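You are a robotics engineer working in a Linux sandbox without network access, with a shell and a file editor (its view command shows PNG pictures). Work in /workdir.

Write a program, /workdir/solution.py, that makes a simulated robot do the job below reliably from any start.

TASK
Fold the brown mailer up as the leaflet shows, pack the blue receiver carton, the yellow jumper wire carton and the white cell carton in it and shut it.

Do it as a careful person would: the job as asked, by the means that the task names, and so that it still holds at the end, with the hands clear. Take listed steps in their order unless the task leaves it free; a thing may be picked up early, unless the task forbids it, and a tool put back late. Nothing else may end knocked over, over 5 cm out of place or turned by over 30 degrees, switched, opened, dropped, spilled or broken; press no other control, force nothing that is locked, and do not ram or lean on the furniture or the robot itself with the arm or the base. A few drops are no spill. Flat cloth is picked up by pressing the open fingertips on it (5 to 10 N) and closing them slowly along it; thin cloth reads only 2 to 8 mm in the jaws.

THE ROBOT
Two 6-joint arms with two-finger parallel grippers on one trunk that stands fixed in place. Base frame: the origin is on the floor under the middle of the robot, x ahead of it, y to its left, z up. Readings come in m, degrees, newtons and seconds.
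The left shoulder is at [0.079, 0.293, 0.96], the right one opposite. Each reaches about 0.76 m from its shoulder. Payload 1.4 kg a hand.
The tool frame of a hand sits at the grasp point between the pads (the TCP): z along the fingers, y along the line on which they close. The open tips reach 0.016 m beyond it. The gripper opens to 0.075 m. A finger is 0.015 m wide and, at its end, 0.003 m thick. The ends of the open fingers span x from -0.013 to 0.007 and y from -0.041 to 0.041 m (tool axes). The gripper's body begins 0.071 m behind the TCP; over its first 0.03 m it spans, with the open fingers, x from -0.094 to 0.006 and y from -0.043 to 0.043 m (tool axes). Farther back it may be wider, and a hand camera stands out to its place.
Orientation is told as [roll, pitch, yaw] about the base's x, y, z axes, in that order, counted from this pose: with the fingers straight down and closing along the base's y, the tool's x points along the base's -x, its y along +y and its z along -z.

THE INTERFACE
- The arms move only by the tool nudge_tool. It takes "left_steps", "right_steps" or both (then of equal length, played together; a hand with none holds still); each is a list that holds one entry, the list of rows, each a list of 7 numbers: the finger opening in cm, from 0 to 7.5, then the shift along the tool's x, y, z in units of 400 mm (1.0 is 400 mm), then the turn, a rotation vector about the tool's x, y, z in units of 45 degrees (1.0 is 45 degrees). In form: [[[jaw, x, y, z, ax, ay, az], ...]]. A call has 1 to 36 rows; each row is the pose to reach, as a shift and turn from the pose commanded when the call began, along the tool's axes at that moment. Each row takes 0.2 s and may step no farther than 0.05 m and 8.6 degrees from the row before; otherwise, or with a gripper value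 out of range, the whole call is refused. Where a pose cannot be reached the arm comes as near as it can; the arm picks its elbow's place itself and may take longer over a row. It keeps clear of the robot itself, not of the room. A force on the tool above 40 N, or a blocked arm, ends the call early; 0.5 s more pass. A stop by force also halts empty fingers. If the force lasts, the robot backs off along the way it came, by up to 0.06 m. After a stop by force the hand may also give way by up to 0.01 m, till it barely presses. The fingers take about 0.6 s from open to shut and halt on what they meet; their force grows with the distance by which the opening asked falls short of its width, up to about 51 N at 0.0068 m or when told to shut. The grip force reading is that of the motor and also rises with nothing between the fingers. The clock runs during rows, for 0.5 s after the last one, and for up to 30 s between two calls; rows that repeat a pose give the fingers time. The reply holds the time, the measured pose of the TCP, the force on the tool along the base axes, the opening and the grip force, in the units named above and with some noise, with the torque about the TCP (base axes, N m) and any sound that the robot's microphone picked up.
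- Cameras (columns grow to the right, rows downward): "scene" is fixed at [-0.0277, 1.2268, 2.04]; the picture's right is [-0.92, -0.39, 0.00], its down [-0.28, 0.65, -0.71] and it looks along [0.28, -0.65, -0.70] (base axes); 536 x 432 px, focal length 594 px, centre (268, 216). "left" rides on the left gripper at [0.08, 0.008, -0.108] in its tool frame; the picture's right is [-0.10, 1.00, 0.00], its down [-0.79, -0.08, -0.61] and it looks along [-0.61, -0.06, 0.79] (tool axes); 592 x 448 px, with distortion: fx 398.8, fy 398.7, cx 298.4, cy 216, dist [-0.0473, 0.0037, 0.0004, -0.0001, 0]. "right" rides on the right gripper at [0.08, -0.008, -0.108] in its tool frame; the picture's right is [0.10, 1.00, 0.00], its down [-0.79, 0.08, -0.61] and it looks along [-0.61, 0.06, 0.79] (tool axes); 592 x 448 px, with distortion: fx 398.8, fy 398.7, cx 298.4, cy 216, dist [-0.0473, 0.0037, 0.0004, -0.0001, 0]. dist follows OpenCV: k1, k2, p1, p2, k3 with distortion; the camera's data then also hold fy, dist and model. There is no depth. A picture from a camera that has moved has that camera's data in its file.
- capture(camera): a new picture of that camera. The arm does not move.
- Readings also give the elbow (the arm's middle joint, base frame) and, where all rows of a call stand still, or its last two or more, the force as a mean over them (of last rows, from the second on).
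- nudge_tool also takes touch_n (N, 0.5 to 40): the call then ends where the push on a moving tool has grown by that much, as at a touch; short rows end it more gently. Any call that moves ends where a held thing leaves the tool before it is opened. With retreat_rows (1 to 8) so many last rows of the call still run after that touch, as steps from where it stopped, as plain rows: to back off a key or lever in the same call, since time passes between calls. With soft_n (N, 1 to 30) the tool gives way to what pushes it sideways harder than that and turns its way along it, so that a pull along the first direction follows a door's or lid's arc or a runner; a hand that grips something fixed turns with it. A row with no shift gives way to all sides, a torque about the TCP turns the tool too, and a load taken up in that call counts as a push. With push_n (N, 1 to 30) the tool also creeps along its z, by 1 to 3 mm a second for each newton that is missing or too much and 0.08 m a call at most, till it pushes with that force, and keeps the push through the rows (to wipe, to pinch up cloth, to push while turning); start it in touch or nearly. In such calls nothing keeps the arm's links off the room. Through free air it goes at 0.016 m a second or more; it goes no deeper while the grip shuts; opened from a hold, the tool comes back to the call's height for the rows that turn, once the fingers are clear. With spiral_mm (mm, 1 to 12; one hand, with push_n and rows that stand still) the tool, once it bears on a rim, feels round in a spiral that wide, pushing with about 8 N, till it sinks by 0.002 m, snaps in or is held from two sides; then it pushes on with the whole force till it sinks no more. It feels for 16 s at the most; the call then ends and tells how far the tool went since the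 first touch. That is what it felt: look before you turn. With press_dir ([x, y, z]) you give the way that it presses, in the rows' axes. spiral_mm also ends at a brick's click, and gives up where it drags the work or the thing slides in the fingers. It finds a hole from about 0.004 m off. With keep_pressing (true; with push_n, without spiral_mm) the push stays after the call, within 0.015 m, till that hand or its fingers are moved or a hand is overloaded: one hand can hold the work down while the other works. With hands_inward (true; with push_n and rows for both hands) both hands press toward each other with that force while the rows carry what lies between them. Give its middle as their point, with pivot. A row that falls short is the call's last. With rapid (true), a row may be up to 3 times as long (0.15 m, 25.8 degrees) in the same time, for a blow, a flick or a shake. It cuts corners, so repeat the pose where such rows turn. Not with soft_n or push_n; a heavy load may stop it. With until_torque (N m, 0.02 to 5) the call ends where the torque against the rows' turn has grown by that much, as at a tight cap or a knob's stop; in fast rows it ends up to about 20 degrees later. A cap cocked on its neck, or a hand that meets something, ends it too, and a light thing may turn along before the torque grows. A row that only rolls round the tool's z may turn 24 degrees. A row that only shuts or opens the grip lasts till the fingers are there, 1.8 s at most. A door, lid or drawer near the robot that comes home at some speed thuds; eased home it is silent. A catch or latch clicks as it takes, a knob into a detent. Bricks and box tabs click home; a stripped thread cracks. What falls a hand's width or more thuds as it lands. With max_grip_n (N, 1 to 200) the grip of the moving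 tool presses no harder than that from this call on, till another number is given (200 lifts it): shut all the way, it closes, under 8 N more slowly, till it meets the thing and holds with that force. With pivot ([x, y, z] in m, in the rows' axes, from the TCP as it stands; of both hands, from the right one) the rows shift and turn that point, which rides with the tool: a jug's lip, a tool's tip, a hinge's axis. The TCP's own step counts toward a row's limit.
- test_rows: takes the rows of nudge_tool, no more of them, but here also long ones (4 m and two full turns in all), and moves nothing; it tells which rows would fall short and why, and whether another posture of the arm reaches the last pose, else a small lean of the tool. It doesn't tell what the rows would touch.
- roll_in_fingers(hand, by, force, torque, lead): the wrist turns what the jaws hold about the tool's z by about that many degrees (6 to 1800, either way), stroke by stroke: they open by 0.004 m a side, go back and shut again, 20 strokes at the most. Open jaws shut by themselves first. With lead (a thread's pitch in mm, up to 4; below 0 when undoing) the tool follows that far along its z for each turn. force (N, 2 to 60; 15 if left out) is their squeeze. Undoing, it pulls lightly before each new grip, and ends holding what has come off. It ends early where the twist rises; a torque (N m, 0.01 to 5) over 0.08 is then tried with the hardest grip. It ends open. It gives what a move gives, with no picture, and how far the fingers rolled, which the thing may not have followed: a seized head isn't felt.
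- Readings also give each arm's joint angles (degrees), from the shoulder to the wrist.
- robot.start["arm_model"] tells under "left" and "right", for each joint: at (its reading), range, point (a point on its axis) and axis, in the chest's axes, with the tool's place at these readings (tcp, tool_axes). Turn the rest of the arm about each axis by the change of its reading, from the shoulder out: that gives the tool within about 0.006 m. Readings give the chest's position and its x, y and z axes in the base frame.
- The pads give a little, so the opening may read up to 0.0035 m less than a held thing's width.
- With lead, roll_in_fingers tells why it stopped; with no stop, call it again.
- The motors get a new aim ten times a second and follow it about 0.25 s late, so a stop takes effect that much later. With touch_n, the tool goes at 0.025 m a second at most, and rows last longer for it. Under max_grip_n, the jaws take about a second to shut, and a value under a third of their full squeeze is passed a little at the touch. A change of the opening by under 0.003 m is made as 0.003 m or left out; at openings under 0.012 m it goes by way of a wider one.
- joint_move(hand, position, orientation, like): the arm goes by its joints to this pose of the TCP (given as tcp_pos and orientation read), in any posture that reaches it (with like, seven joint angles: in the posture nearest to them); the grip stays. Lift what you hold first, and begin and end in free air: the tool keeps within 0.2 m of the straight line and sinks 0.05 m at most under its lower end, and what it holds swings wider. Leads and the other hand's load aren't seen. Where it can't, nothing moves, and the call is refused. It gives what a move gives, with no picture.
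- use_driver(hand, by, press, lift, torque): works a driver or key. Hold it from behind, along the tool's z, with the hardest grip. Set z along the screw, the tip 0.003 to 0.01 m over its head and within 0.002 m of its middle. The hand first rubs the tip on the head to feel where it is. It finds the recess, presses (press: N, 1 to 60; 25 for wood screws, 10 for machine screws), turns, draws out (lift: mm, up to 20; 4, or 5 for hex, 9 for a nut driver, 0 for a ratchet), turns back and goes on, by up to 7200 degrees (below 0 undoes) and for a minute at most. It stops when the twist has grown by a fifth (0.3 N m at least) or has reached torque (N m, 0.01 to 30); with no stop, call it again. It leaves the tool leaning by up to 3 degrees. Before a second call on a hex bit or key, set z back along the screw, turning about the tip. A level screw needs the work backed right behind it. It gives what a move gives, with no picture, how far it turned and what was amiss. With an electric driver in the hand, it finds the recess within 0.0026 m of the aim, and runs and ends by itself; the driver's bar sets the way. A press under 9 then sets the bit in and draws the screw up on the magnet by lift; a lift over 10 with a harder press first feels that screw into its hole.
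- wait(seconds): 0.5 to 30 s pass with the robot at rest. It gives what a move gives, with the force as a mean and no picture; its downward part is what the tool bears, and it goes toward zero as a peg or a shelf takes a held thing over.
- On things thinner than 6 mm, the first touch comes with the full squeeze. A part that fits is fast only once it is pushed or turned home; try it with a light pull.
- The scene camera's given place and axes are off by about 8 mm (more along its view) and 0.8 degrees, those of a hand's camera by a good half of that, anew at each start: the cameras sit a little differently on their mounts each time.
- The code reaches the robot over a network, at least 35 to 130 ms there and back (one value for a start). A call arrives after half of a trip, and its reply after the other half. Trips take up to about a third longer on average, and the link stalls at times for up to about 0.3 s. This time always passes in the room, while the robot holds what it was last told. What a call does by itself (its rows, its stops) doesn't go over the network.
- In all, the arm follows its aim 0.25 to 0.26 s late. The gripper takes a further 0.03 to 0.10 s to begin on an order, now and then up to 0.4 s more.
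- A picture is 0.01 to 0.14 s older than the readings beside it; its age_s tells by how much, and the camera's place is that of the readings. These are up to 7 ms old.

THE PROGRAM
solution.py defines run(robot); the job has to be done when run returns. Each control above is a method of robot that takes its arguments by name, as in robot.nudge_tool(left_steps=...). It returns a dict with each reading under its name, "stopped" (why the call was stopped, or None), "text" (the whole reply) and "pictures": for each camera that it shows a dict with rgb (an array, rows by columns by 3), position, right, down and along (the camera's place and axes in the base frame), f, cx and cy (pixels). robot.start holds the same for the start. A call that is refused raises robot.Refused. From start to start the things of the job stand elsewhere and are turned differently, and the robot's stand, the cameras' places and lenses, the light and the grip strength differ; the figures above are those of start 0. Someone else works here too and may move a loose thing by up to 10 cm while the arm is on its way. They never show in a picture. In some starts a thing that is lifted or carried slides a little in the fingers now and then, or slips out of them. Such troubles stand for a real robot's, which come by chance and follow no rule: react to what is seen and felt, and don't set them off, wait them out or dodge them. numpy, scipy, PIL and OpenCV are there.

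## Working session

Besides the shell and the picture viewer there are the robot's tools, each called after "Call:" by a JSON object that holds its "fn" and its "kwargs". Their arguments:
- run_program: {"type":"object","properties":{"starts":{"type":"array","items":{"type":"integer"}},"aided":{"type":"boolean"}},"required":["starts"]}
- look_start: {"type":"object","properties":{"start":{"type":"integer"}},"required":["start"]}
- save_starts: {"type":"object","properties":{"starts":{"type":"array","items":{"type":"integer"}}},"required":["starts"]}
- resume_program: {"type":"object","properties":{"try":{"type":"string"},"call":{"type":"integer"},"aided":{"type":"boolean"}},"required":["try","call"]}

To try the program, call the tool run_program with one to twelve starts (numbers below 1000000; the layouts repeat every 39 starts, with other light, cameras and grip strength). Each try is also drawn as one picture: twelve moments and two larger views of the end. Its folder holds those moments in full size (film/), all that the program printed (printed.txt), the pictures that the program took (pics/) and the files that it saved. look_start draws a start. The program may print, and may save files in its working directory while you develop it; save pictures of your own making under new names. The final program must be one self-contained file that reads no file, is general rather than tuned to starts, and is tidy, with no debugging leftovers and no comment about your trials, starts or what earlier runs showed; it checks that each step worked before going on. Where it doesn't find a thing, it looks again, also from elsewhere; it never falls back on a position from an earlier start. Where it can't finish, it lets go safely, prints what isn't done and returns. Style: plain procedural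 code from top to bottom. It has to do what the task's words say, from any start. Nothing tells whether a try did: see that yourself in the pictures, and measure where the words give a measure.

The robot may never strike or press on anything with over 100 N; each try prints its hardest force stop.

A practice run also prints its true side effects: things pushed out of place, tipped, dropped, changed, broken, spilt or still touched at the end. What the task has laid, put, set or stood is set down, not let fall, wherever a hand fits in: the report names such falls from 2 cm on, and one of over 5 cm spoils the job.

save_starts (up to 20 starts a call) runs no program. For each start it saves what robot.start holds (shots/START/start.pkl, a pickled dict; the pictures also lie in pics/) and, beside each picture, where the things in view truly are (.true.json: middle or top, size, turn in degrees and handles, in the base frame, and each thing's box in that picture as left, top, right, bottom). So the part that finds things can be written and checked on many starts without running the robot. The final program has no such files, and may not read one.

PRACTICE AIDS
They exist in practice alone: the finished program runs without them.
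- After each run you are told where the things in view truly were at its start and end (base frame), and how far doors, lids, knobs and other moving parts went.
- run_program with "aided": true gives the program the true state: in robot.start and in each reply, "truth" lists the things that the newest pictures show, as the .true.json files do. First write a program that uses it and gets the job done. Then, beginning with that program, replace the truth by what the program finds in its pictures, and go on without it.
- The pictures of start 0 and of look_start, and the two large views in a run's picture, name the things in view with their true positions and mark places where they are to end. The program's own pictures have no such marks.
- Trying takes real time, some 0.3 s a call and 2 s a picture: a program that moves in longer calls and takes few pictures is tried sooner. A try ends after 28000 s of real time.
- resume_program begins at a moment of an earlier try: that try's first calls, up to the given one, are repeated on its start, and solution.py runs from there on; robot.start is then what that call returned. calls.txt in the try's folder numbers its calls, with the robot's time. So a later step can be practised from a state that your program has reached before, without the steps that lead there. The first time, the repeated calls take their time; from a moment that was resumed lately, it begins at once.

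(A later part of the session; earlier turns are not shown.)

Call:
{"fn": "resume_program", "kwargs": {"try": "130_start404", "call": 916, "aided": true}}

```text
start 404: the program ran to its end; ended at 2112 s after 88 calls; force stops 0; side effects: none; picture: runs/134_start404/film.png
truly, at the start (base frame, m): brown mailer middle [0.461, 0.131, 0.741], turned -64.0 degrees; blue receiver carton middle [0.37, -0.072, 0.748], turned -121.0 degrees; brown mailer inside top [0.465, 0.133, 0.743], turned -64.0 degrees; yellow jumper wire carton middle [0.376, -0.158, 0.748], turned 55.0 degrees; white cell carton middle [0.508, -0.149, 0.749], turned 51.0 degrees; brown mailer left front ear middle [0.337, 0.194, 0.741], turned to -0.0 degrees (shut 90.0, open 0.0); brown mailer left outer wall middle [0.407, 0.241, 0.741], turned to -0.0 degrees (shut 90.0, open 0.0); brown mailer front wall middle [0.385, 0.094, 0.741], turned to 0.0 degrees (shut 90.0, open 0.0); brown mailer left wall top middle [0.392, 0.272, 0.741], turned to 0.0 degrees (shut 90.0, open 0.0); brown mailer left inner wall middle [0.376, 0.303, 0.741], turned to 0.0 degrees (shut 90.0, open 0.0); brown mailer left back ear middle [0.487, 0.268, 0.741], turned to 0.0 degrees (shut 90.0, open 0.0); brown mailer right front ear middle [0.435, -0.006, 0.741], turned to -0.0 degrees (shut 90.0, open 0.0); brown mailer back wall middle [0.538, 0.169, 0.741], turned to -0.0 degrees (shut 90.0, open 0.0); brown mailer right outer wall middle [0.515, 0.021, 0.741], turned to -0.0 degrees (shut 90.0, open 0.0); brown mailer right wall top middle [0.531, -0.01, 0.741], turned to 0.0 degrees (shut 90.0, open 0.0); brown mailer right inner wall middle [0.546, -0.041, 0.741], turned to 0.0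 degrees (shut 90.0, open 0.0)
truly, at the end (base frame, m): brown mailer middle [0.447, 0.153, 0.741], turned -86.0 degrees; blue receiver carton middle [0.437, 0.208, 0.751], turned -78.0 degrees; brown mailer inside top [0.451, 0.153, 0.743], turned -86.0 degrees; yellow jumper wire carton middle [0.454, 0.115, 0.751], turned 96.0 degrees; white cell carton middle [0.448, 0.16, 0.752], turned 94.0 degrees; brown mailer left lid wing middle [0.472, 0.234, 0.857], turned to 90.6 degrees (shut 90.0, open 0.0); brown mailer right lid wing middle [0.483, 0.078, 0.857], turned to 94.9 degrees (shut 90.0, open 0.0); brown mailer left wall top middle [0.441, 0.24, 0.805], turned to 89.2 degrees (shut 90.0, open 0.0); brown mailer right wall top middle [0.453, 0.065, 0.805], turned to 90.0 degrees (shut 90.0, open 0.0); brown mailer left outer wall middle [0.44, 0.244, 0.773], turned to 89.6 degrees (shut 90.0, open 0.0); brown mailer right outer wall middle [0.453, 0.062, 0.773], turned to 89.6 degrees (shut 90.0, open 0.0); brown mailer left inner wall middle [0.441, 0.236, 0.774], turned to 90.2 degrees (shut 90.0, open 0.0); brown mailer right inner wall middle [0.453, 0.069, 0.774], turned to 89.3 degrees (shut 90.0, open 0.0); brown mailer tuck flap middle [0.479, 0.155, 0.928], turned to 47.9 degrees (shut 90.0, open 0.0); brown mailer right back ear middle [0.483, 0.068, 0.772], turned to 90.0 degrees (shut 90.0, open 0.0); brown mailer lid middle [0.501, 0.157, 0.857], turned to 1.2 degrees (shut 90.0, open 0.0)
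truly, parts that move: brown mailer left front ear turns from 90 (shut) to 0 (open) degrees: -0 at the start, -0 to -0 on the way, -0 at the end; brown mailer left outer wall turns from 90 (shut) to 0 (open) degrees: -0 at the start, -0 to 89.6 on the way, 89.6 at the end; brown mailer front wall turns from 90 (shut) to 0 (open) degrees: 0 at the start, 0 to 89.5 on the way, 89.5 at the end; brown mailer left wall top turns from 90 (shut) to 0 (open) degrees: 0 at the start, 0 to 89.2 on the way, 89.2 at the end; brown mailer left inner wall turns from 90 (shut) to 0 (open) degrees: 0 at the start, 0 to 90.2 on the way, 90.2 at the end; brown mailer left back ear turns from 90 (shut) to 0 (open) degrees: 0 at the start, 0 to 89.5 on the way, 89.5 at the end; brown mailer right front ear turns from 90 (shut) to 0 (open) degrees: -0 at the start, -0 to 90 on the way, 89.7 at the end; brown mailer back wall turns from 90 (shut) to 0 (open) degrees: -0 at the start, -0 to 89.5 on the way, 89.5 at the end
```

```bash
cd /workdir; cut -c1-190 runs/134*/log.txt | grep -v "  fit"; grep -h "^pressed\|^l38" runs/11[378]*/log.txt | grep -o "rwt=[0-9]*" | tr '\n' ' '
```

```text
restored 916 0.1
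far 0.98 shift [ 2.2 -0.5 -2.3] tip in seen box [ -53.6 -115.2  132.6] r at [ -50.7 -116.2  130.3] goal rlwg=95 row=90 rwt=81 tf=48 | [0.442, 0.147, 0.741] -89.0 t0
hover 0.97 shift [ 2.5 -0.3 -0.3] tip in seen box [-37.5 -87.3  76.6] r at [-34.4 -88.   76.3] goal [- rlwg=95 row=90 rwt=81 tf=48 | [0.442, 0.147, 0.741] -89.0 t0
4N 0.98 shift [ 0.8 -1.6 -3.4] tip in seen box [-39.1 -84.8  68.8] r at [-37.5 -86.9  65.5] goal [- rlwg=95 row=90 rwt=81 tf=48 | [0.442, 0.147, 0.741] -89.0 t0
10N 0.98 shift [-0.2 -2.6 -5.7] tip in seen box [-39.1 -83.   68.1] r at [-38.4 -86.   62.4] goal [- rlwg=95 row=90 rwt=81 tf=48 | [0.442, 0.147, 0.741] -89.0 t0
16N 0.97 shift [-3.3 -4.1 -8.6] tip in seen box [-38.4 -82.4  67.3] r at [-40.7 -86.9  58.7] goal [- rlwg=95 row=90 rwt=90 tf=48 | [0.442, 0.147, 0.742] -89.0 t0
look r   err [ 1.6 -0.8] -0.3 moved [-0. -4.]
far 0.98 shift [ 1.   0.7 -2.1] tip in seen box [ -53.8 -117.9  133.5] r at [ -51.7 -117.6  131.3] goal rlwg=95 row=90 rwt=90 tf=48 | [0.441, 0.145, 0.741] -89.0 t0
hover 0.97 shift [ 1.4  0.2 -0.4] tip in seen box [-36.  -92.4  76.5] r at [-34.4 -92.2  76.1] goal [- rlwg=95 row=90 rwt=90 tf=48 | [0.441, 0.145, 0.741] -89.0 t0
4N 0.98 shift [ 0.2 -0.6 -4.3] tip in seen box [-36.2 -91.5  72.1] r at [-35.2 -92.3  67.8] goal [- rlwg=95 row=90 rwt=90 tf=48 | [0.441, 0.145, 0.741] -89.0 t0
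10N 0.98 shift [-1.  -0.9 -6.6] tip in seen box [-36.5 -91.1  72.7] r at [-36.5 -92.4  66. ] goal [- rlwg=95 row=90 rwt=90 tf=48 | [0.441, 0.145, 0.741] -89.0 t0
16N 0.94 shift [-4.8 -2.9 -7.3] tip in seen box [-34.6 -90.   71.2] r at [-38.5 -93.1  63.9] goal [- rlwg=95 row=90 rwt=90 tf=48 | [0.441, 0.145, 0.741] -89.0 t0
look r   err [ 1.6 -0.4] -0.2 moved [-0.  0.]
far 0.97 shift [ 1.9 -2.1 -3.3] tip in seen box [ -53.  -101.   140.9] r at [ -50.5 -103.5  137.6] goal rlwg=95 row=90 rwt=90 tf=48 | [0.441, 0.145, 0.741] -89.0 t0
hover 0.96 shift [ 8.   5.6 -1.1] tip in seen box [-47.7 -90.2  79.3] r at [-34.3 -87.4  78.2] goal [- rlwg=95 row=90 rwt=90 tf=48 | [0.447, 0.152, 0.741] -86.0 t0
4N 0.96 shift [ 6.5  5.5 -4.4] tip in seen box [-49.5 -91.8  72.3] r at [-37.4 -89.1  67.9] goal [- rlwg=95 row=90 rwt=90 tf=48 | [0.447, 0.152, 0.741] -86.0 t0
10N 0.98 shift [ 5.6  5.5 -6.4] tip in seen box [-49.6 -91.2  72.6] r at [-38.4 -88.6  66.2] goal [- rlwg=95 row=90 rwt=90 tf=48 | [0.447, 0.152, 0.741] -86.0 t0
16N 0.91 shift [ 3.8  4.3 -6.3] tip in seen box [-48.2 -90.6  71.1] r at [-39.1 -88.9  64.8] goal [- rlwg=95 row=90 rwt=90 tf=48 | [0.447, 0.152, 0.741] -86.0 t0
look r   err [2.  0.2] -0.2 moved [6. 8.]
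far 0.97 shift [ 3.8 -2.5 -2.5] tip in seen box [ -54.3 -117.3  134.2] r at [ -50.7 -120.1  131.7] goal rlwg=95 row=90 rwt=90 tf=48 | [0.447, 0.153, 0.741] -86.0 t0
hover 0.97 shift [ 1.3 -0.8 -1.9] tip in seen box [-37.  -93.6  77. ] r at [-35.1 -94.7  75.2] goal [- rlwg=95 row=90 rwt=90 tf=48 | [0.447, 0.153, 0.741] -86.0 t0
4N 0.97 shift [ 0.6 -1.4 -4.3] tip in seen box [-35.5 -91.8  72.3] r at [-34.5 -93.4  68. ] goal [- rlwg=95 row=90 rwt=90 tf=48 | [0.447, 0.153, 0.741] -86.0 t0
10N 0.97 shift [-0.6 -2.1 -6.2] tip in seen box [-35.3 -91.7  72.4] r at [-35.5 -94.   66.2] goal [- rlwg=95 row=90 rwt=90 tf=48 | [0.447, 0.153, 0.741] -86.0 t0
16N 0.92 shift [-4.5 -3.9 -7.3] tip in seen box [-33.7 -90.7  71.1] r at [-37.8 -94.5  63.9] goal [- rlwg=95 row=90 rwt=90 tf=48 | [0.447, 0.153, 0.741] -86.0 t0
look r   err [0.6 1. ] 0.1 moved [-1.  1.]
rwt=81 rwt=81 rwt=92 rwt=93 rwt=94 rwt=94 rwt=80 rwt=81 rwt=94 rwt=94 rwt=80 rwt=80 rwt=80 rwt=80 rwt=90 rwt=91 rwt=85 rwt=85 rwt=81 rwt=81 rwt=81 rwt=81 rwt=82 rwt=82 rwt=86 rwt=86 rwt=82 rwt=82 rwt=94 rwt=94 rwt=81 rwt=81 rwt=94 rwt=94 
```

```bash
cd /workdir && cat src/g_lid.py
```

```text
# ----------------------------------------------------------------- the lid
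# Angles of the lid and the tuck are counted from upright, toward the robot.

LID_CREASE = np.array([0.055, 0.0, 0.0647])


def leaning(angle):
    """The directions along a panel and out of its outer face."""
    axes = spin(Y, -angle)
    return axes[:, 2], axes[:, 0]


def hold_side(hand):
    """Presses the shut fingers on the top of a side wall, clear of the lid's way."""
    def at(up):
        return hand_at(hand, bench, (-0.035, 0.0885, up), 28, -15)

    bench = bench_of()
    travel(hand, backed_off(at(0.08), 0.06), 0.0)
    go(hand, at(0.076), rest=1)
    settle(hand)
    go(hand, at(0.067), (at(0.066), -16 * Z), speed=0.03, rest=2)


def leave(hand):
    pose = arms[hand]["goal"]
    go(hand, pose, backed_off(shifted(pose, 0.01 * Z), 0.01), speed=0.05)
    go(hand, backed_off(shifted(pose, 0.01 * Z), 0.07))
    stand_by(hand)


def tuck_grip(bench, angle, out=0.048):
    corner = LID_CREASE + 0.1048 * leaning(-1)[0]
    return bench @ frame(spin(Y, -angle), corner) @ hand_at("right", np.eye(4), (0, out, 0.028), 0, -85, -90)


def crease_tuck(hand):
    """Takes the tuck by its right end and turns it down about its crease."""
    if not stands_at(*HOLDS[hand][1][:2], 0.02, 8):
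        held_for(hand)
    free_front()
    look("left")
    hold_side("left")
    stand_by(hand)
    look(hand)
    bench, begin = bench_of(), angle_of("tuck")
    travel(hand, tuck_grip(bench, begin, 0.15), 0.04)
    go(hand, tuck_grip(bench, begin), speed=0.1, rest=1)
    settle(hand)
    pinch(hand, tuck_grip(bench, begin))
    log("tuck pinched", world["reply"][hand + "_grip_width"])
    twist = np.r_[0, 0, 0, -0.2 * bench[:3, 1]]
    go(hand, *[(tuck_grip(bench, angle), twist) for angle in np.linspace(begin, 95, 13)[1:]], rest=1)
    mark("tuck", hand)
    go(hand, *[tuck_grip(bench, angle) for angle in np.linspace(95, 55, 6)])
    go(hand, tuck_grip(bench, 55), jaw=0.03, rest=2)
    go(hand, tuck_grip(bench, 55, 0.17))
    world["angles"]["tuck"] = 48.0
    stand_by(hand)
    leave("left")


def fold_wing(hand):
    def stage(angle):
        pose, way, jaw = flap_stage(hand, bench, 0.0793, 1, angle, 0.043, 0.12, 52,
                                    np.interp(angle, (0, 50, 130, 160), (-13, -20, -40, -50)))
        return shifted(pose, 0.002 * bench[:3, 0]), way, jaw

    bench = held_for(hand)
    beside(hand)
    top = 159 if angle_of("wing" + SIGN[hand]) < 60 else 168
    fold_flap(hand, stage, [backed_off(stage(-35)[0], 0.07), stage(-35)[0]], top)
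    world["angles"]["wing" + SIGN[hand]] = 93.0


def across_lid(bench, point, roll):
    """The left hand with its jaws along the line ahead and its wrist rolled toward the robot."""
    return bench @ frame(spin(Y, -roll), point) @ tool((0, 0, 0), -90, -25) @ frame(origin=(-0.005, 0, 0))


def on_corner(bench, lid, tuck):
    """The near fingertip on the tuck, the far one on the lid; the pose, the force it takes and the opening."""
    near = LID_CREASE + 0.1048 * leaning(lid)[0] + np.array([0.04, 0.0015]) @ leaning(lid + tuck)
    roll = np.interp(lid, (0, 35, 60), (8, 10, 32))
    jaw = (0.002 + 0.04 * np.sin(np.radians(tuck))) / np.cos(np.radians(lid - roll))
    jaw += np.interp(tuck, (75, 100), (0.012, 0))
    pose = across_lid(bench, near + spin(Y, -roll) @ X * jaw / 2, roll)
    force = -np.interp(tuck, (50, 100), (0.5, 4.3)) * leaning(lid + tuck)[1]
    force -= np.interp(lid, (25, 45), (0, 2.4)) * leaning(lid)[1]
    return pose, bench[:3, :3] @ force, jaw


def on_lid(bench, lid, jaw, roll):
    """The far fingertip on the lid; the pose, the way to push and the opening."""
    far = LID_CREASE + np.array([0.07, 0.0015]) @ leaning(lid)
    return across_lid(bench, far - spin(Y, -roll) @ X * jaw / 2, roll), -bench[:3, :3] @ leaning(lid)[1], jaw


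def steer(hand, stages, plane):
    """Follows stages (pose, force, opening), adding the force within a plane that keeps the tips on their way."""
    extra = np.zeros(3)
    for pose, force, jaw in stages:
        go(hand, (pose, force + extra), speed=0.06, jaw=jaw, rest=1)
        lag = (pose - true_pose(hand))[:3, 3]
        trace(hand, np.linalg.norm(extra), np.linalg.norm(lag))
        levers = jacobian_at(hand, arms[hand]["q"])[:3]
        extra = extra + 0.4 * np.linalg.solve(levers / STIFFNESS @ levers.T + 0.002 * np.eye(3), lag)
        extra -= plane * (extra @ plane)
        extra *= min(1, 2.5 / np.linalg.norm(extra))


def tuck_in(hand, bench):
    """Brings the lid down with one finger while the other bends the tuck in behind the front wall."""
    begin = np.clip(angle_of("lid"), 0, 55) * (angle_of("lid") > 10)
    first = on_corner(bench, begin, 45)[0]
    travel_round(hand, shifted(first, 0.04 * Z + 0.08 * bench[:3, 1]), 0.045)
    go(hand, shifted(first, 0.04 * Z), shifted(first, 0.01 * Z), rest=1)
    settle(hand)
    corners = ((3, 55), (8, 65), (14, 75), (20, 85), (26, 94), (32, 102), (38, 108), (44, 112), (50, 113), (55, 113),
               (59, 113), (63, 112))
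    steer(hand, [on_corner(bench, max(lid, begin - tuck / 10), tuck) for lid, tuck in corners], bench[:3, 1])
    mark("l63", hand)
    lids = (66, 0.046, 32), (69, 0.047, 29), (72, 0.054, 22), (75, 0.06, 14), (79, 0.06, 8), (85, 0.06, 0)
    swing(hand, [on_lid(bench, *stage) for stage in lids], 4.5, 9, 0.003)


def shut_lid(hand):
    """Closes the lid and presses it home; one that is nearly shut is only pressed, and harder."""
    hold_side("right")
    stand_by(hand)
    look(hand)
    bench, force = bench_of(), 13
    shut = on_lid(bench, 90, 0.06, 0)[0]
    if angle_of("lid") < 65:
        tuck_in(hand, bench)
    else:
        travel(hand, shifted(shut, 0.07 * Z), 0.06)
        go(hand, shifted(shut, 0.03 * Z), shifted(shut, 0.005 * Z), speed=0.05)
        force = 20
    go(hand, (shut, -force * Z), rest=2)
    mark("pressed", hand)
    ask("wait", seconds=30)
    let_go(hand)
    world["angles"].update(lid=90.0, tuck=90.0)
    stand_by(hand)
    leave("right")
```

```bash
cd /workdir && cat src/f_pack.py
```

```text
# ------------------------------------------------------ moving the cartons

GRIP = tool((-0.001, 0, 0.007), 0, -33)
SHORTFALL = np.array([0.003, 0.003, 0.0])  # by which the soft arm misses a place that it presses on
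PACKING_PLACE = np.array([0.42, 0.07])
CORNERS = np.array([(1, 1, 0), (-1, 1, 0), (-1, -1, 0), (1, -1, 0)])


def footprint(name, pose):
    length, width, _ = CARTONS[name]
    return place(pose, CORNERS * (length, width, 0) / 2)[:, :2]


def room_from(polygons, point):
    """How far a point lies outside the nearest of some polygons."""
    return -max([cv2.pointPolygonTest(np.float32(corners), (float(point[0]), float(point[1])), True)
                 for corners in polygons] + [-1.0])


def outline_at(box):
    return place(box, np.c_[OUTLINE, np.zeros(len(OUTLINE))])[:, :2]


def viewing_pose(point):
    """A pose from which the right hand's camera looks down at a point of the table, or None."""
    for pitch in (10, 0, -10, 20, -20, -30):
        for yaw in (0, 30, -30, 60):
            pose = looking_pose("right", np.r_[point, TABLE], 0.3, bearing("right", point) + yaw, pitch)
            corners = place(pose, hand_corners())
            if (corners[:, 2].min() > TABLE + 0.06 and corners[:, 0].max() < 0.62 + 0.5 * max(0, -point[1])
                    and fits("right", pose) and room_for(pose, 0.075) > 0.02):
                return pose
    return None


def find_cartons(*names):
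    """Looks for cartons where they were last, then over the table from place to place."""
    missing, last = list(names), [world["cartons"][name][:2, 3] for name in names if name in world["cartons"]]
    places = [np.array((x, y)) for y in (-0.12, -0.22, 0.0, 0.12, 0.24) for x in (0.33, 0.5, 0.66, 0.23)]
    for point in last + sorted(places, key=lambda point: np.linalg.norm(point - last[0]) if last else 0):
        pose = viewing_pose(point)
        if pose is None:
            continue
        travel_round("right", pose)
        go("right", pose, jaw=0.075, rest=3)
        view = take("right")
        for name in list(missing):
            found = spot_carton(view, name, point, 0.17)
            if found is not None and room_from([walls_outline()], found[:2, 3]) > 0:
                world["cartons"][name] = found
                missing.remove(name)
        if not missing:
            return
    raise Unfinished(f"the {missing[0]} carton isn't found")


def dragging_pose(point, twist):
    """The shut fingertips at a point, with the wrist leaning so that the elbow stays bent; or None.
    Without a twist, only a slight lean keeps the pads on the carton."""
    distance = np.linalg.norm((point - arms["right"]["point"][0])[:2])
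    yaw = (bearing("right", point) - twist / 6) * np.clip((distance - 0.3) / 0.2, 0, 1)
    for lean in (0, 5, -5, 10, -10, 15, -15, 30, 45):
        pitch = np.interp(distance, (0.3, 0.5, 0.7), (0, -20, -55)) + lean
        pose = tool(point, yaw, pitch) @ frame(spin(Z, twist))
        lowest = place(pose, np.vstack([GRIPPER_BODY, GRIPPER_CAMERA]))[:, 2].min()
        if (twist or pitch > -37) and pitch < 37 and lowest > TABLE + 0.014 and can_press("right", pose):
            return pose @ frame(origin=(np.clip(0.06 * pose[2, 0], -0.006, 0.005), 0, 0))
    return None


def drag_path(name, goal):
    """Poses that slide a carton to a place; a far carton is pressed nearer to the arm than at its middle."""
    begin = world["cartons"][name][:3, 3] + CARTONS[name][2] * Z
    step, home = np.r_[goal - begin[:2], 0], unit((arms["right"]["point"][0] - begin) * (1, 1, 0))
    for offset in (-0.006 * unit(step + 1e-9), 0.004 * home, 0.012 * home):
        for twist in (0, -90):
            path = [dragging_pose(begin + share * step + offset, twist) for share in np.linspace(0, 1, 5)]
            if all(pose is not None for pose in path):
                return path
    raise Unfinished(f"the {name} carton is out of reach")


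def lower(pose):
    """Takes the right hand straight down to a pose."""
    go("right", shifted(pose, 0.02 * Z), speed=0.08, rest=1)
    settle("right")
    go("right", pose, speed=0.03, rest=2)


def touch_down(pose, press):
    """Lowers the right hand from just over a pose till it bears on something; tells how much higher that is than the pose."""
    go("right", shifted(pose, 0.012 * Z), speed=0.08, rest=1)
    settle("right")
    rise = 0.0
    for _ in range(3):
        go("right", (shifted(pose, rise * Z), -press * Z), speed=0.01, rest=2)
        rise, before = (true_pose("right") - pose)[2, 3], rise
        if rise > before - 0.002:
            break
    log("touch", round(rise * 1000, 1))
    return rise


def look_closely(name):
    """Corrects a carton's place by a picture from close by; tells whether it is there, and else finds it anew."""
    found = spot_carton(take("right"), name, world["cartons"][name][:2, 3], 0.025, TABLE + 0.002 * np.arange(-5, 3))
    if found is None:
        go("right", shifted(arms["right"]["goal"], 0.05 * Z))
        find_cartons(name)
        return False
    world["cartons"][name] = flat_frame(*found[:2, 3], heading(found))
    return True


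def hovering(pose):
    return shifted(backed_off(pose, 0.02), (0.012 + 0.04 * abs(pose[2, 1])) * Z)


def drag(name, goal):
    """Slides a carton over the table under the shut fingertips and finds it there; tells whether it lay as expected."""
    path = drag_path(name, goal)
    log("drag", name, path[0][:3, 3], path[-1][:3, 3])
    planned, step = world["cartons"][name], (path[-1] - path[0])[:3, 3]
    travel_round("right", shifted(path[0], 0.07 * Z), 0.0)
    go("right", hovering(path[0]))
    go("right", hovering(path[0]), jaw=0.075, rest=4)
    if not look_closely(name):
        return False
    path = [shifted(pose, (world["cartons"][name] - planned)[:3, 3]) for pose in path]
    go("right", shifted(path[0], 0.03 * Z), jaw=0.0, rest=4)
    rise = touch_down(path[0], 4) * Z
    go("right", *[(shifted(pose, rise), 2 * unit(step + 1e-9) - 4 * Z) for pose in path], speed=0.06, rest=2)
    go("right", (shifted(path[-1], rise), -Z), shifted(path[-1], 0.025 * Z), speed=0.06)
    go("right", shifted(path[-1], 0.07 * Z))
    world["cartons"][name] = shifted(world["cartons"][name], step)
    find_cartons(name)
    return True


def passes(begins, ends, points, room):
    """Whether straight ways keep so much room from points, or at least come no nearer to them."""
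    step, offset = ends - begins, points - begins
    share = np.clip((step * offset).sum(-1) / ((step ** 2).sum(-1) + 1e-9), 0, 1)
    nearest = np.linalg.norm(offset - share[..., None] * step, axis=-1)
    return nearest >= np.minimum(room, np.linalg.norm(offset, axis=-1) - 0.002)


def free_places():
    """Where the cartons lie, then the places on the right of the table to which one may be slid."""
    xs = np.arange(max(world["near"] + 0.04, 0.25), min(world["far"] - 0.02, 0.67), 0.02)
    ys = np.arange(world["right"], 0.0, 0.02)
    return np.array([pose[:2, 3] for pose in world["cartons"].values()] + [(x, y) for x in xs for y in ys])


def plan_drags(places, suits, outline):
    """The fewest drags (carton, place), past the others and an outline, after which each carton's place suits it."""
    names = list(world["cartons"])
    suits = np.array([suits[name] for name in names])
    radii = np.array([np.hypot(*CARTONS[name][:2]) / 2 for name in names])
    rim = np.vstack([np.linspace(a, b, 2 + int(np.linalg.norm(b - a) / 0.02)) for a, b in zip(outline, np.roll(outline, 1, 0))])
    ways = np.array([passes(begin, places[:, None], rim, 0.038).all(1) for begin in places])
    ways &= cdist(places, places) > 0.015
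    ways[:, :len(names)] = False
    for share in (1.0, 0.8, 0.5):
        series = np.arange(len(names))[None, None]
        for _ in range(5):
            last, longer = series[:, -1], []
            for moved in range(len(names)):
                free = ways[last[:, moved]]
                for other in np.delete(np.arange(len(names)), moved):
                    room, lying = share * (radii[moved] + radii[other]), places[last[:, other], None]
                    free &= passes(places[last[:, moved], None], places, lying, room)
                    free &= np.linalg.norm(places - lying, axis=-1) > room + 0.01
                rows, goals = np.nonzero(free)
                state = last[rows]
                state[:, moved] = goals
                longer.append(np.concatenate([series[rows], state[:, None]], 1))
            series = np.vstack(longer)
            lacks = (~suits[np.arange(len(names)), series[:, -1]]).sum(1)
            if np.any(lacks == 0):
                tracks = places[series[lacks == 0]]
                track = tracks[np.linalg.norm(np.diff(tracks, axis=1), axis=-1).sum((1, 2)).argmin()]
                return [(name, b) for before, after in zip(track, track[1:])
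                        for name, a, b in zip(names, before, after) if np.any(a != b)]
            series = series[np.argsort(lacks + 1.5 * np.random.default_rng(0).random(len(lacks)))[:3000]]
    return []


def clear_cartons():
    """Slides every carton out of the room that the mailer and the hands need for the folding."""
    x, y = world["place"]
    needed = [outline_at(box) for box in turning_path(world["box"], 13)]
    needed.append(np.array([(x - 0.12, y), (x - 0.2, y - 0.1), (x - 0.1, y - 0.22), (x + 0.16, y - 0.22),
                            (x + 0.24, y - 0.1), (x + 0.2, y)]))
    for _ in range(12):
        clear = [min(room_from(needed, corner) for corner in footprint(*item)) > 0.004 for item in world["cartons"].items()]
        if all(clear):
            return
        places = free_places()
        suits = clear + [room_from(needed, point) > 0.048 for point in places[len(clear):]]
        drags = plan_drags(places, dict.fromkeys(world["cartons"], suits), outline_at(world["box"]))
        if not drags:
            break
        drag(*drags[0])
    raise Unfinished("there is no room to fold the mailer")


def walls_outline():
    return place(world["box"], CORNERS * (0.0925, 0.056, 0))[:, :2]


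def grasp_of(name, place_at=None, spare=0.0):
    """The carton's frame, where it lies or at another place, turned to suit the hand's usual grip; or None."""
    lying = world["cartons"][name]
    others = [footprint(*item) for item in world["cartons"].items() if item[0] != name and place_at is None]
    lying = lying if place_at is None else flat_frame(*place_at, heading(lying))
    for half in sorted((0, 180), key=lambda half: abs(wrap(heading(lying) + np.radians(half - 45)))):
        carton = lying @ frame(spin(Z, half))
        poses = [shifted(carton @ GRIP, (ahead, 0, height)) for height in (0, 0.045, 0.09) for ahead in {-spare, spare}]
        tips = place(carton, [(0, side * (CARTONS[name][1] / 2 + 0.013), 0) for side in (1, -1)])
        if (min(room_from(others, tip) for tip in tips) > 0.008 + spare
                and all(fits("right", pose, 6 + 400 * spare) and room_for(pose, 0.075) > 0.01 + spare for pose in poses)):
            return carton
    return None


def in_hand():
    return bool(world["carrying"]) and abs(world["reply"]["right_grip_width"] - CARTONS[world["carrying"]][1]) < 0.006


def check_grip():
    if not in_hand():
        raise Hindered("the carton isn't in the hand")


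def pick(name, carton):
    """Takes a carton from the table, unless a close look shows that it lies badly for that."""
    travel_round("right", shifted(carton @ GRIP, 0.09 * Z), 0.075)
    go("right", carton @ shifted(GRIP, (-0.015, 0, 0.035)), rest=2)
    if not look_closely(name):
        return
    if grasp_of(name) is None:
        go("right", shifted(arms["right"]["goal"], 0.05 * Z))
        return
    pose = grasp_of(name) @ GRIP
    go("right", shifted(pose, 0.035 * Z), shifted(pose, 0.02 * Z), jaw=CARTONS[name][1] + 0.022, rest=1)
    pose = shifted(pose, touch_down(shifted(pose, -0.004 * Z), 2) * Z)
    go("right", pose, speed=0.03, rest=1)
    settle("right")
    world.update(carrying=name, taken_at=pose)
    pinch("right", pose, 20)
    log("picked", name, world["reply"]["right_grip_width"])
    check_grip()
    go("right", shifted(pose, 0.09 * Z), speed=0.12)
    check_grip()


def in_mailer(across, up):
    """The grip of a carton over the mailer's floor; higher up it keeps away from the lid."""
    ahead = np.interp(up, (0.012, 0.07, 0.09), (0.006, -0.008, -0.035))
    return bench_of() @ frame(origin=(ahead, across, BOARD + up)) @ GRIP


def enter(across):
    travel_round("right", in_mailer(across, 0.09), None if world["carrying"] else 0.0, rest=1)
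    go("right", in_mailer(across, 0.075), speed=0.08, rest=1)
    settle("right")


def free_spot(name):
    """Where across the mailer there is most room for a carton, and how much is left beside it there."""
    def room(across):
        return min([max(span.min() - across, across - span.max()) for span in spans] + [1.0])

    spans = [footprint(other, pose)[:, 1] for other, pose in world["packed"].items()]
    half = CARTONS[name][1] / 2
    across = max(np.linspace(0.051 - half, half - 0.051, 65), key=room)
    return across, room(across) - half


def set_down(name):
    """Lowers the carton in the hand on the mailer's floor and lets go of it."""
    across = world.pop("gap", free_spot(name)[0])
    enter(across)
    check_grip()
    if len(world["packed"]) < 2:
        world["floor"] = min(0.006, touch_down(shifted(in_mailer(across, 0), SHORTFALL), 2.5))
    else:
        lower(in_mailer(across, world["floor"] - 0.002))
    mark("down", "right", ("right",))
    world["carrying"] = None
    rise = (true_pose("right") - in_mailer(across, 0))[2, 3]
    rise, slack = (rise, 0.02) if rise > 0.011 else (world["floor"], 0.004)
    go("right", in_mailer(across, rise), jaw=CARTONS[name][1] + slack, rest=3)
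    go("right", *[in_mailer(across, up) for up in (max(rise, 0.03), 0.07, 0.09)], speed=0.08)


def make_room(name):
    """Opens the fingers between the cartons in the mailer to make room for another."""
    across = np.clip(free_spot(name)[0], -0.033, 0.02)
    floor = bench_of() @ tool((0.019, across, BOARD + world["floor"] + 0.006), 0, -41)
    enter(across)
    lower(floor)
    for jaw in (*np.linspace(0.012, CARTONS[name][1] + 0.001, 4), 0.025):
        go("right", floor, jaw=jaw, rest=1)
    go("right", shifted(floor, 0.03 * Z), in_mailer(across, 0.07), in_mailer(across, 0.09), speed=0.1)
    world["gap"] = across


def move_mailer(x, y):
    if not stands_at(x, y, 0.015, 7):
        bring_mailer(x, y, 0.044)
    if gap(arms["left"]["goal"], park_pose("left"))[0] > 1e-4:
        travel_round("left", park_pose("left"))


def bring_near(name):
    """Slides a carton to where it can be picked up, and others out of its way; tells whether there is a way to do that."""
    places, count = free_places(), len(world["cartons"])
    beside_mailer = (np.arange(len(places)) < count) | (places[:, 1] < PACKING_PLACE[1] - 0.19)
    suits = dict.fromkeys(world["cartons"], beside_mailer)
    suits[name] = [index >= count and beside_mailer[index] and point[0] < 0.52 and grasp_of(name, point, 0.012) is not None
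                   for index, point in enumerate(places)]
    drags = plan_drags(places, suits, walls_outline() + (0, 0.14))
    log("plan", drags)
    for moved, goal in drags:
        path = drag_path(moved, goal)
        if (any(room_for(shifted(pose, up * Z), 0.0) < 0.015 for pose in path for up in (0, 0.07))
                or any(room_from([walls_outline()], pose[:2, 3]) < 0.045 for pose in path)
                or room_for(hovering(path[0]), 0.075) < 0.01):
            move_mailer(*PACKING_PLACE + (0, 0.14))
        if not drag(moved, goal):
            break
    return bool(drags)


def fetch(names):
    """Picks up the first of some cartons that can be got at, or slides it to where that can be done."""
    for name in names:
        carton = grasp_of(name, None, 0.004)
        if carton is not None:
            return pick(name, carton)
        if bring_near(name):
            return None
    raise Unfinished(f"there is no place at which the {names[0]} carton can be picked up")


def look_inside(unsure=None):
    """Finds the mailer and what lies in it from above; a carton that is not seen there is sought on the table."""
    travel_round("right", bench_of() @ tool((-0.033, -0.052, 0.14), 90, 0, -6), 0.075, rest=2)
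    if not locate("right", ()):
        raise Hindered("the mailer isn't where it was")
    view = take("right")
    for name in {*world["packed"], unsure} - {None}:
        for rise, swivel in ((0, 24), (0, 90), (0.01, 90), (0.018, 90)):
            found = spot_carton(view, name, world["box"][:2, 3], 0.075, [TABLE + BOARD + rise], 0.45, swivel)
            if found is not None and room_from([walls_outline()], found[:2, 3]) < -0.012:
                world["packed"][name] = np.linalg.inv(bench_of()) @ found
                world["cartons"].pop(name, None)
                break
    cartons()
    if unsure in world["cartons"]:
        find_cartons(unsure)


def front_end(name):
    return footprint(name, world["packed"][name])[:, 0].min()


def move_back(name):
    """Moves a carton in the mailer out of the tuck's way; one that leans on the front wall is stroked flat."""
    _, width, height = CARTONS[name]
    across, ahead = np.clip(world["packed"][name][1, 3], -0.06, 0.05), bench_of()[:3, 0]
    enter(across)
    if front_end(name) < -0.057:
        begin, end = (bench_of() @ tool((x, across, BOARD + height), 0, pitch) for x, pitch in ((-0.013, -28), (0.012, -35)))
        go("right", shifted(begin, 0.05 * Z), begin, (begin, -3 * Z), (end, -3 * Z), speed=0.04, rest=2)
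    else:
        begin = shifted(in_mailer(across, 0), -0.007 * ahead)
        go("right", in_mailer(across, 0.06), jaw=width + 0.009, rest=2)
        begin = shifted(begin, (touch_down(begin, 2) + 0.002) * Z)
        end = shifted(begin, 0.015 * ahead)
        if abs(pinch("right", begin, 20) - width) < 0.005:
            go("right", shifted(begin, 0.005 * Z), shifted(end, 0.005 * Z), end, speed=0.03, rest=2)
        log("back", name, world["reply"]["right_grip_width"])
        go("right", arms["right"]["goal"], jaw=world["reply"]["right_grip_width"] + 0.006, rest=3)
    go("right", shifted(arms["right"]["goal"], 0.03 * Z), in_mailer(across, 0.075), in_mailer(across, 0.09), speed=0.08)


def pack():
    """Lays two cartons side by side on the mailer's floor, pushes them apart and lays the third between them."""
    unsure, spreads = None, 2
    for _ in range(30):
        try:
            if not world["carrying"]:
                move_mailer(*PACKING_PLACE)
                look_inside(unsure)
                unsure, left = None, [name for name in CARTONS if name in world["cartons"]]
                if any(front_end(name) < -0.046 for name in world["packed"]):
                    move_back(min(world["packed"], key=front_end))
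                elif not left:
                    return travel_round("right", park_pose("right"), 0.075)
                elif len(left) == 1 and free_spot(left[0])[1] < 0.001 and spreads:
                    spreads -= 1
                    make_room(left[0])
                else:
                    fetch(left)
            if world["carrying"]:
                unsure = world["carrying"]
                set_down(unsure)
        except Hindered:
            log("HINDERED pack", sys.exc_info()[1])
            if world["carrying"] and not in_hand():
                unsure, world["carrying"] = world["carrying"], None
            withdraw()
            stand_by("right", "left")
            look("left")
    raise Unfinished("the cartons can't all be laid in the mailer")
```

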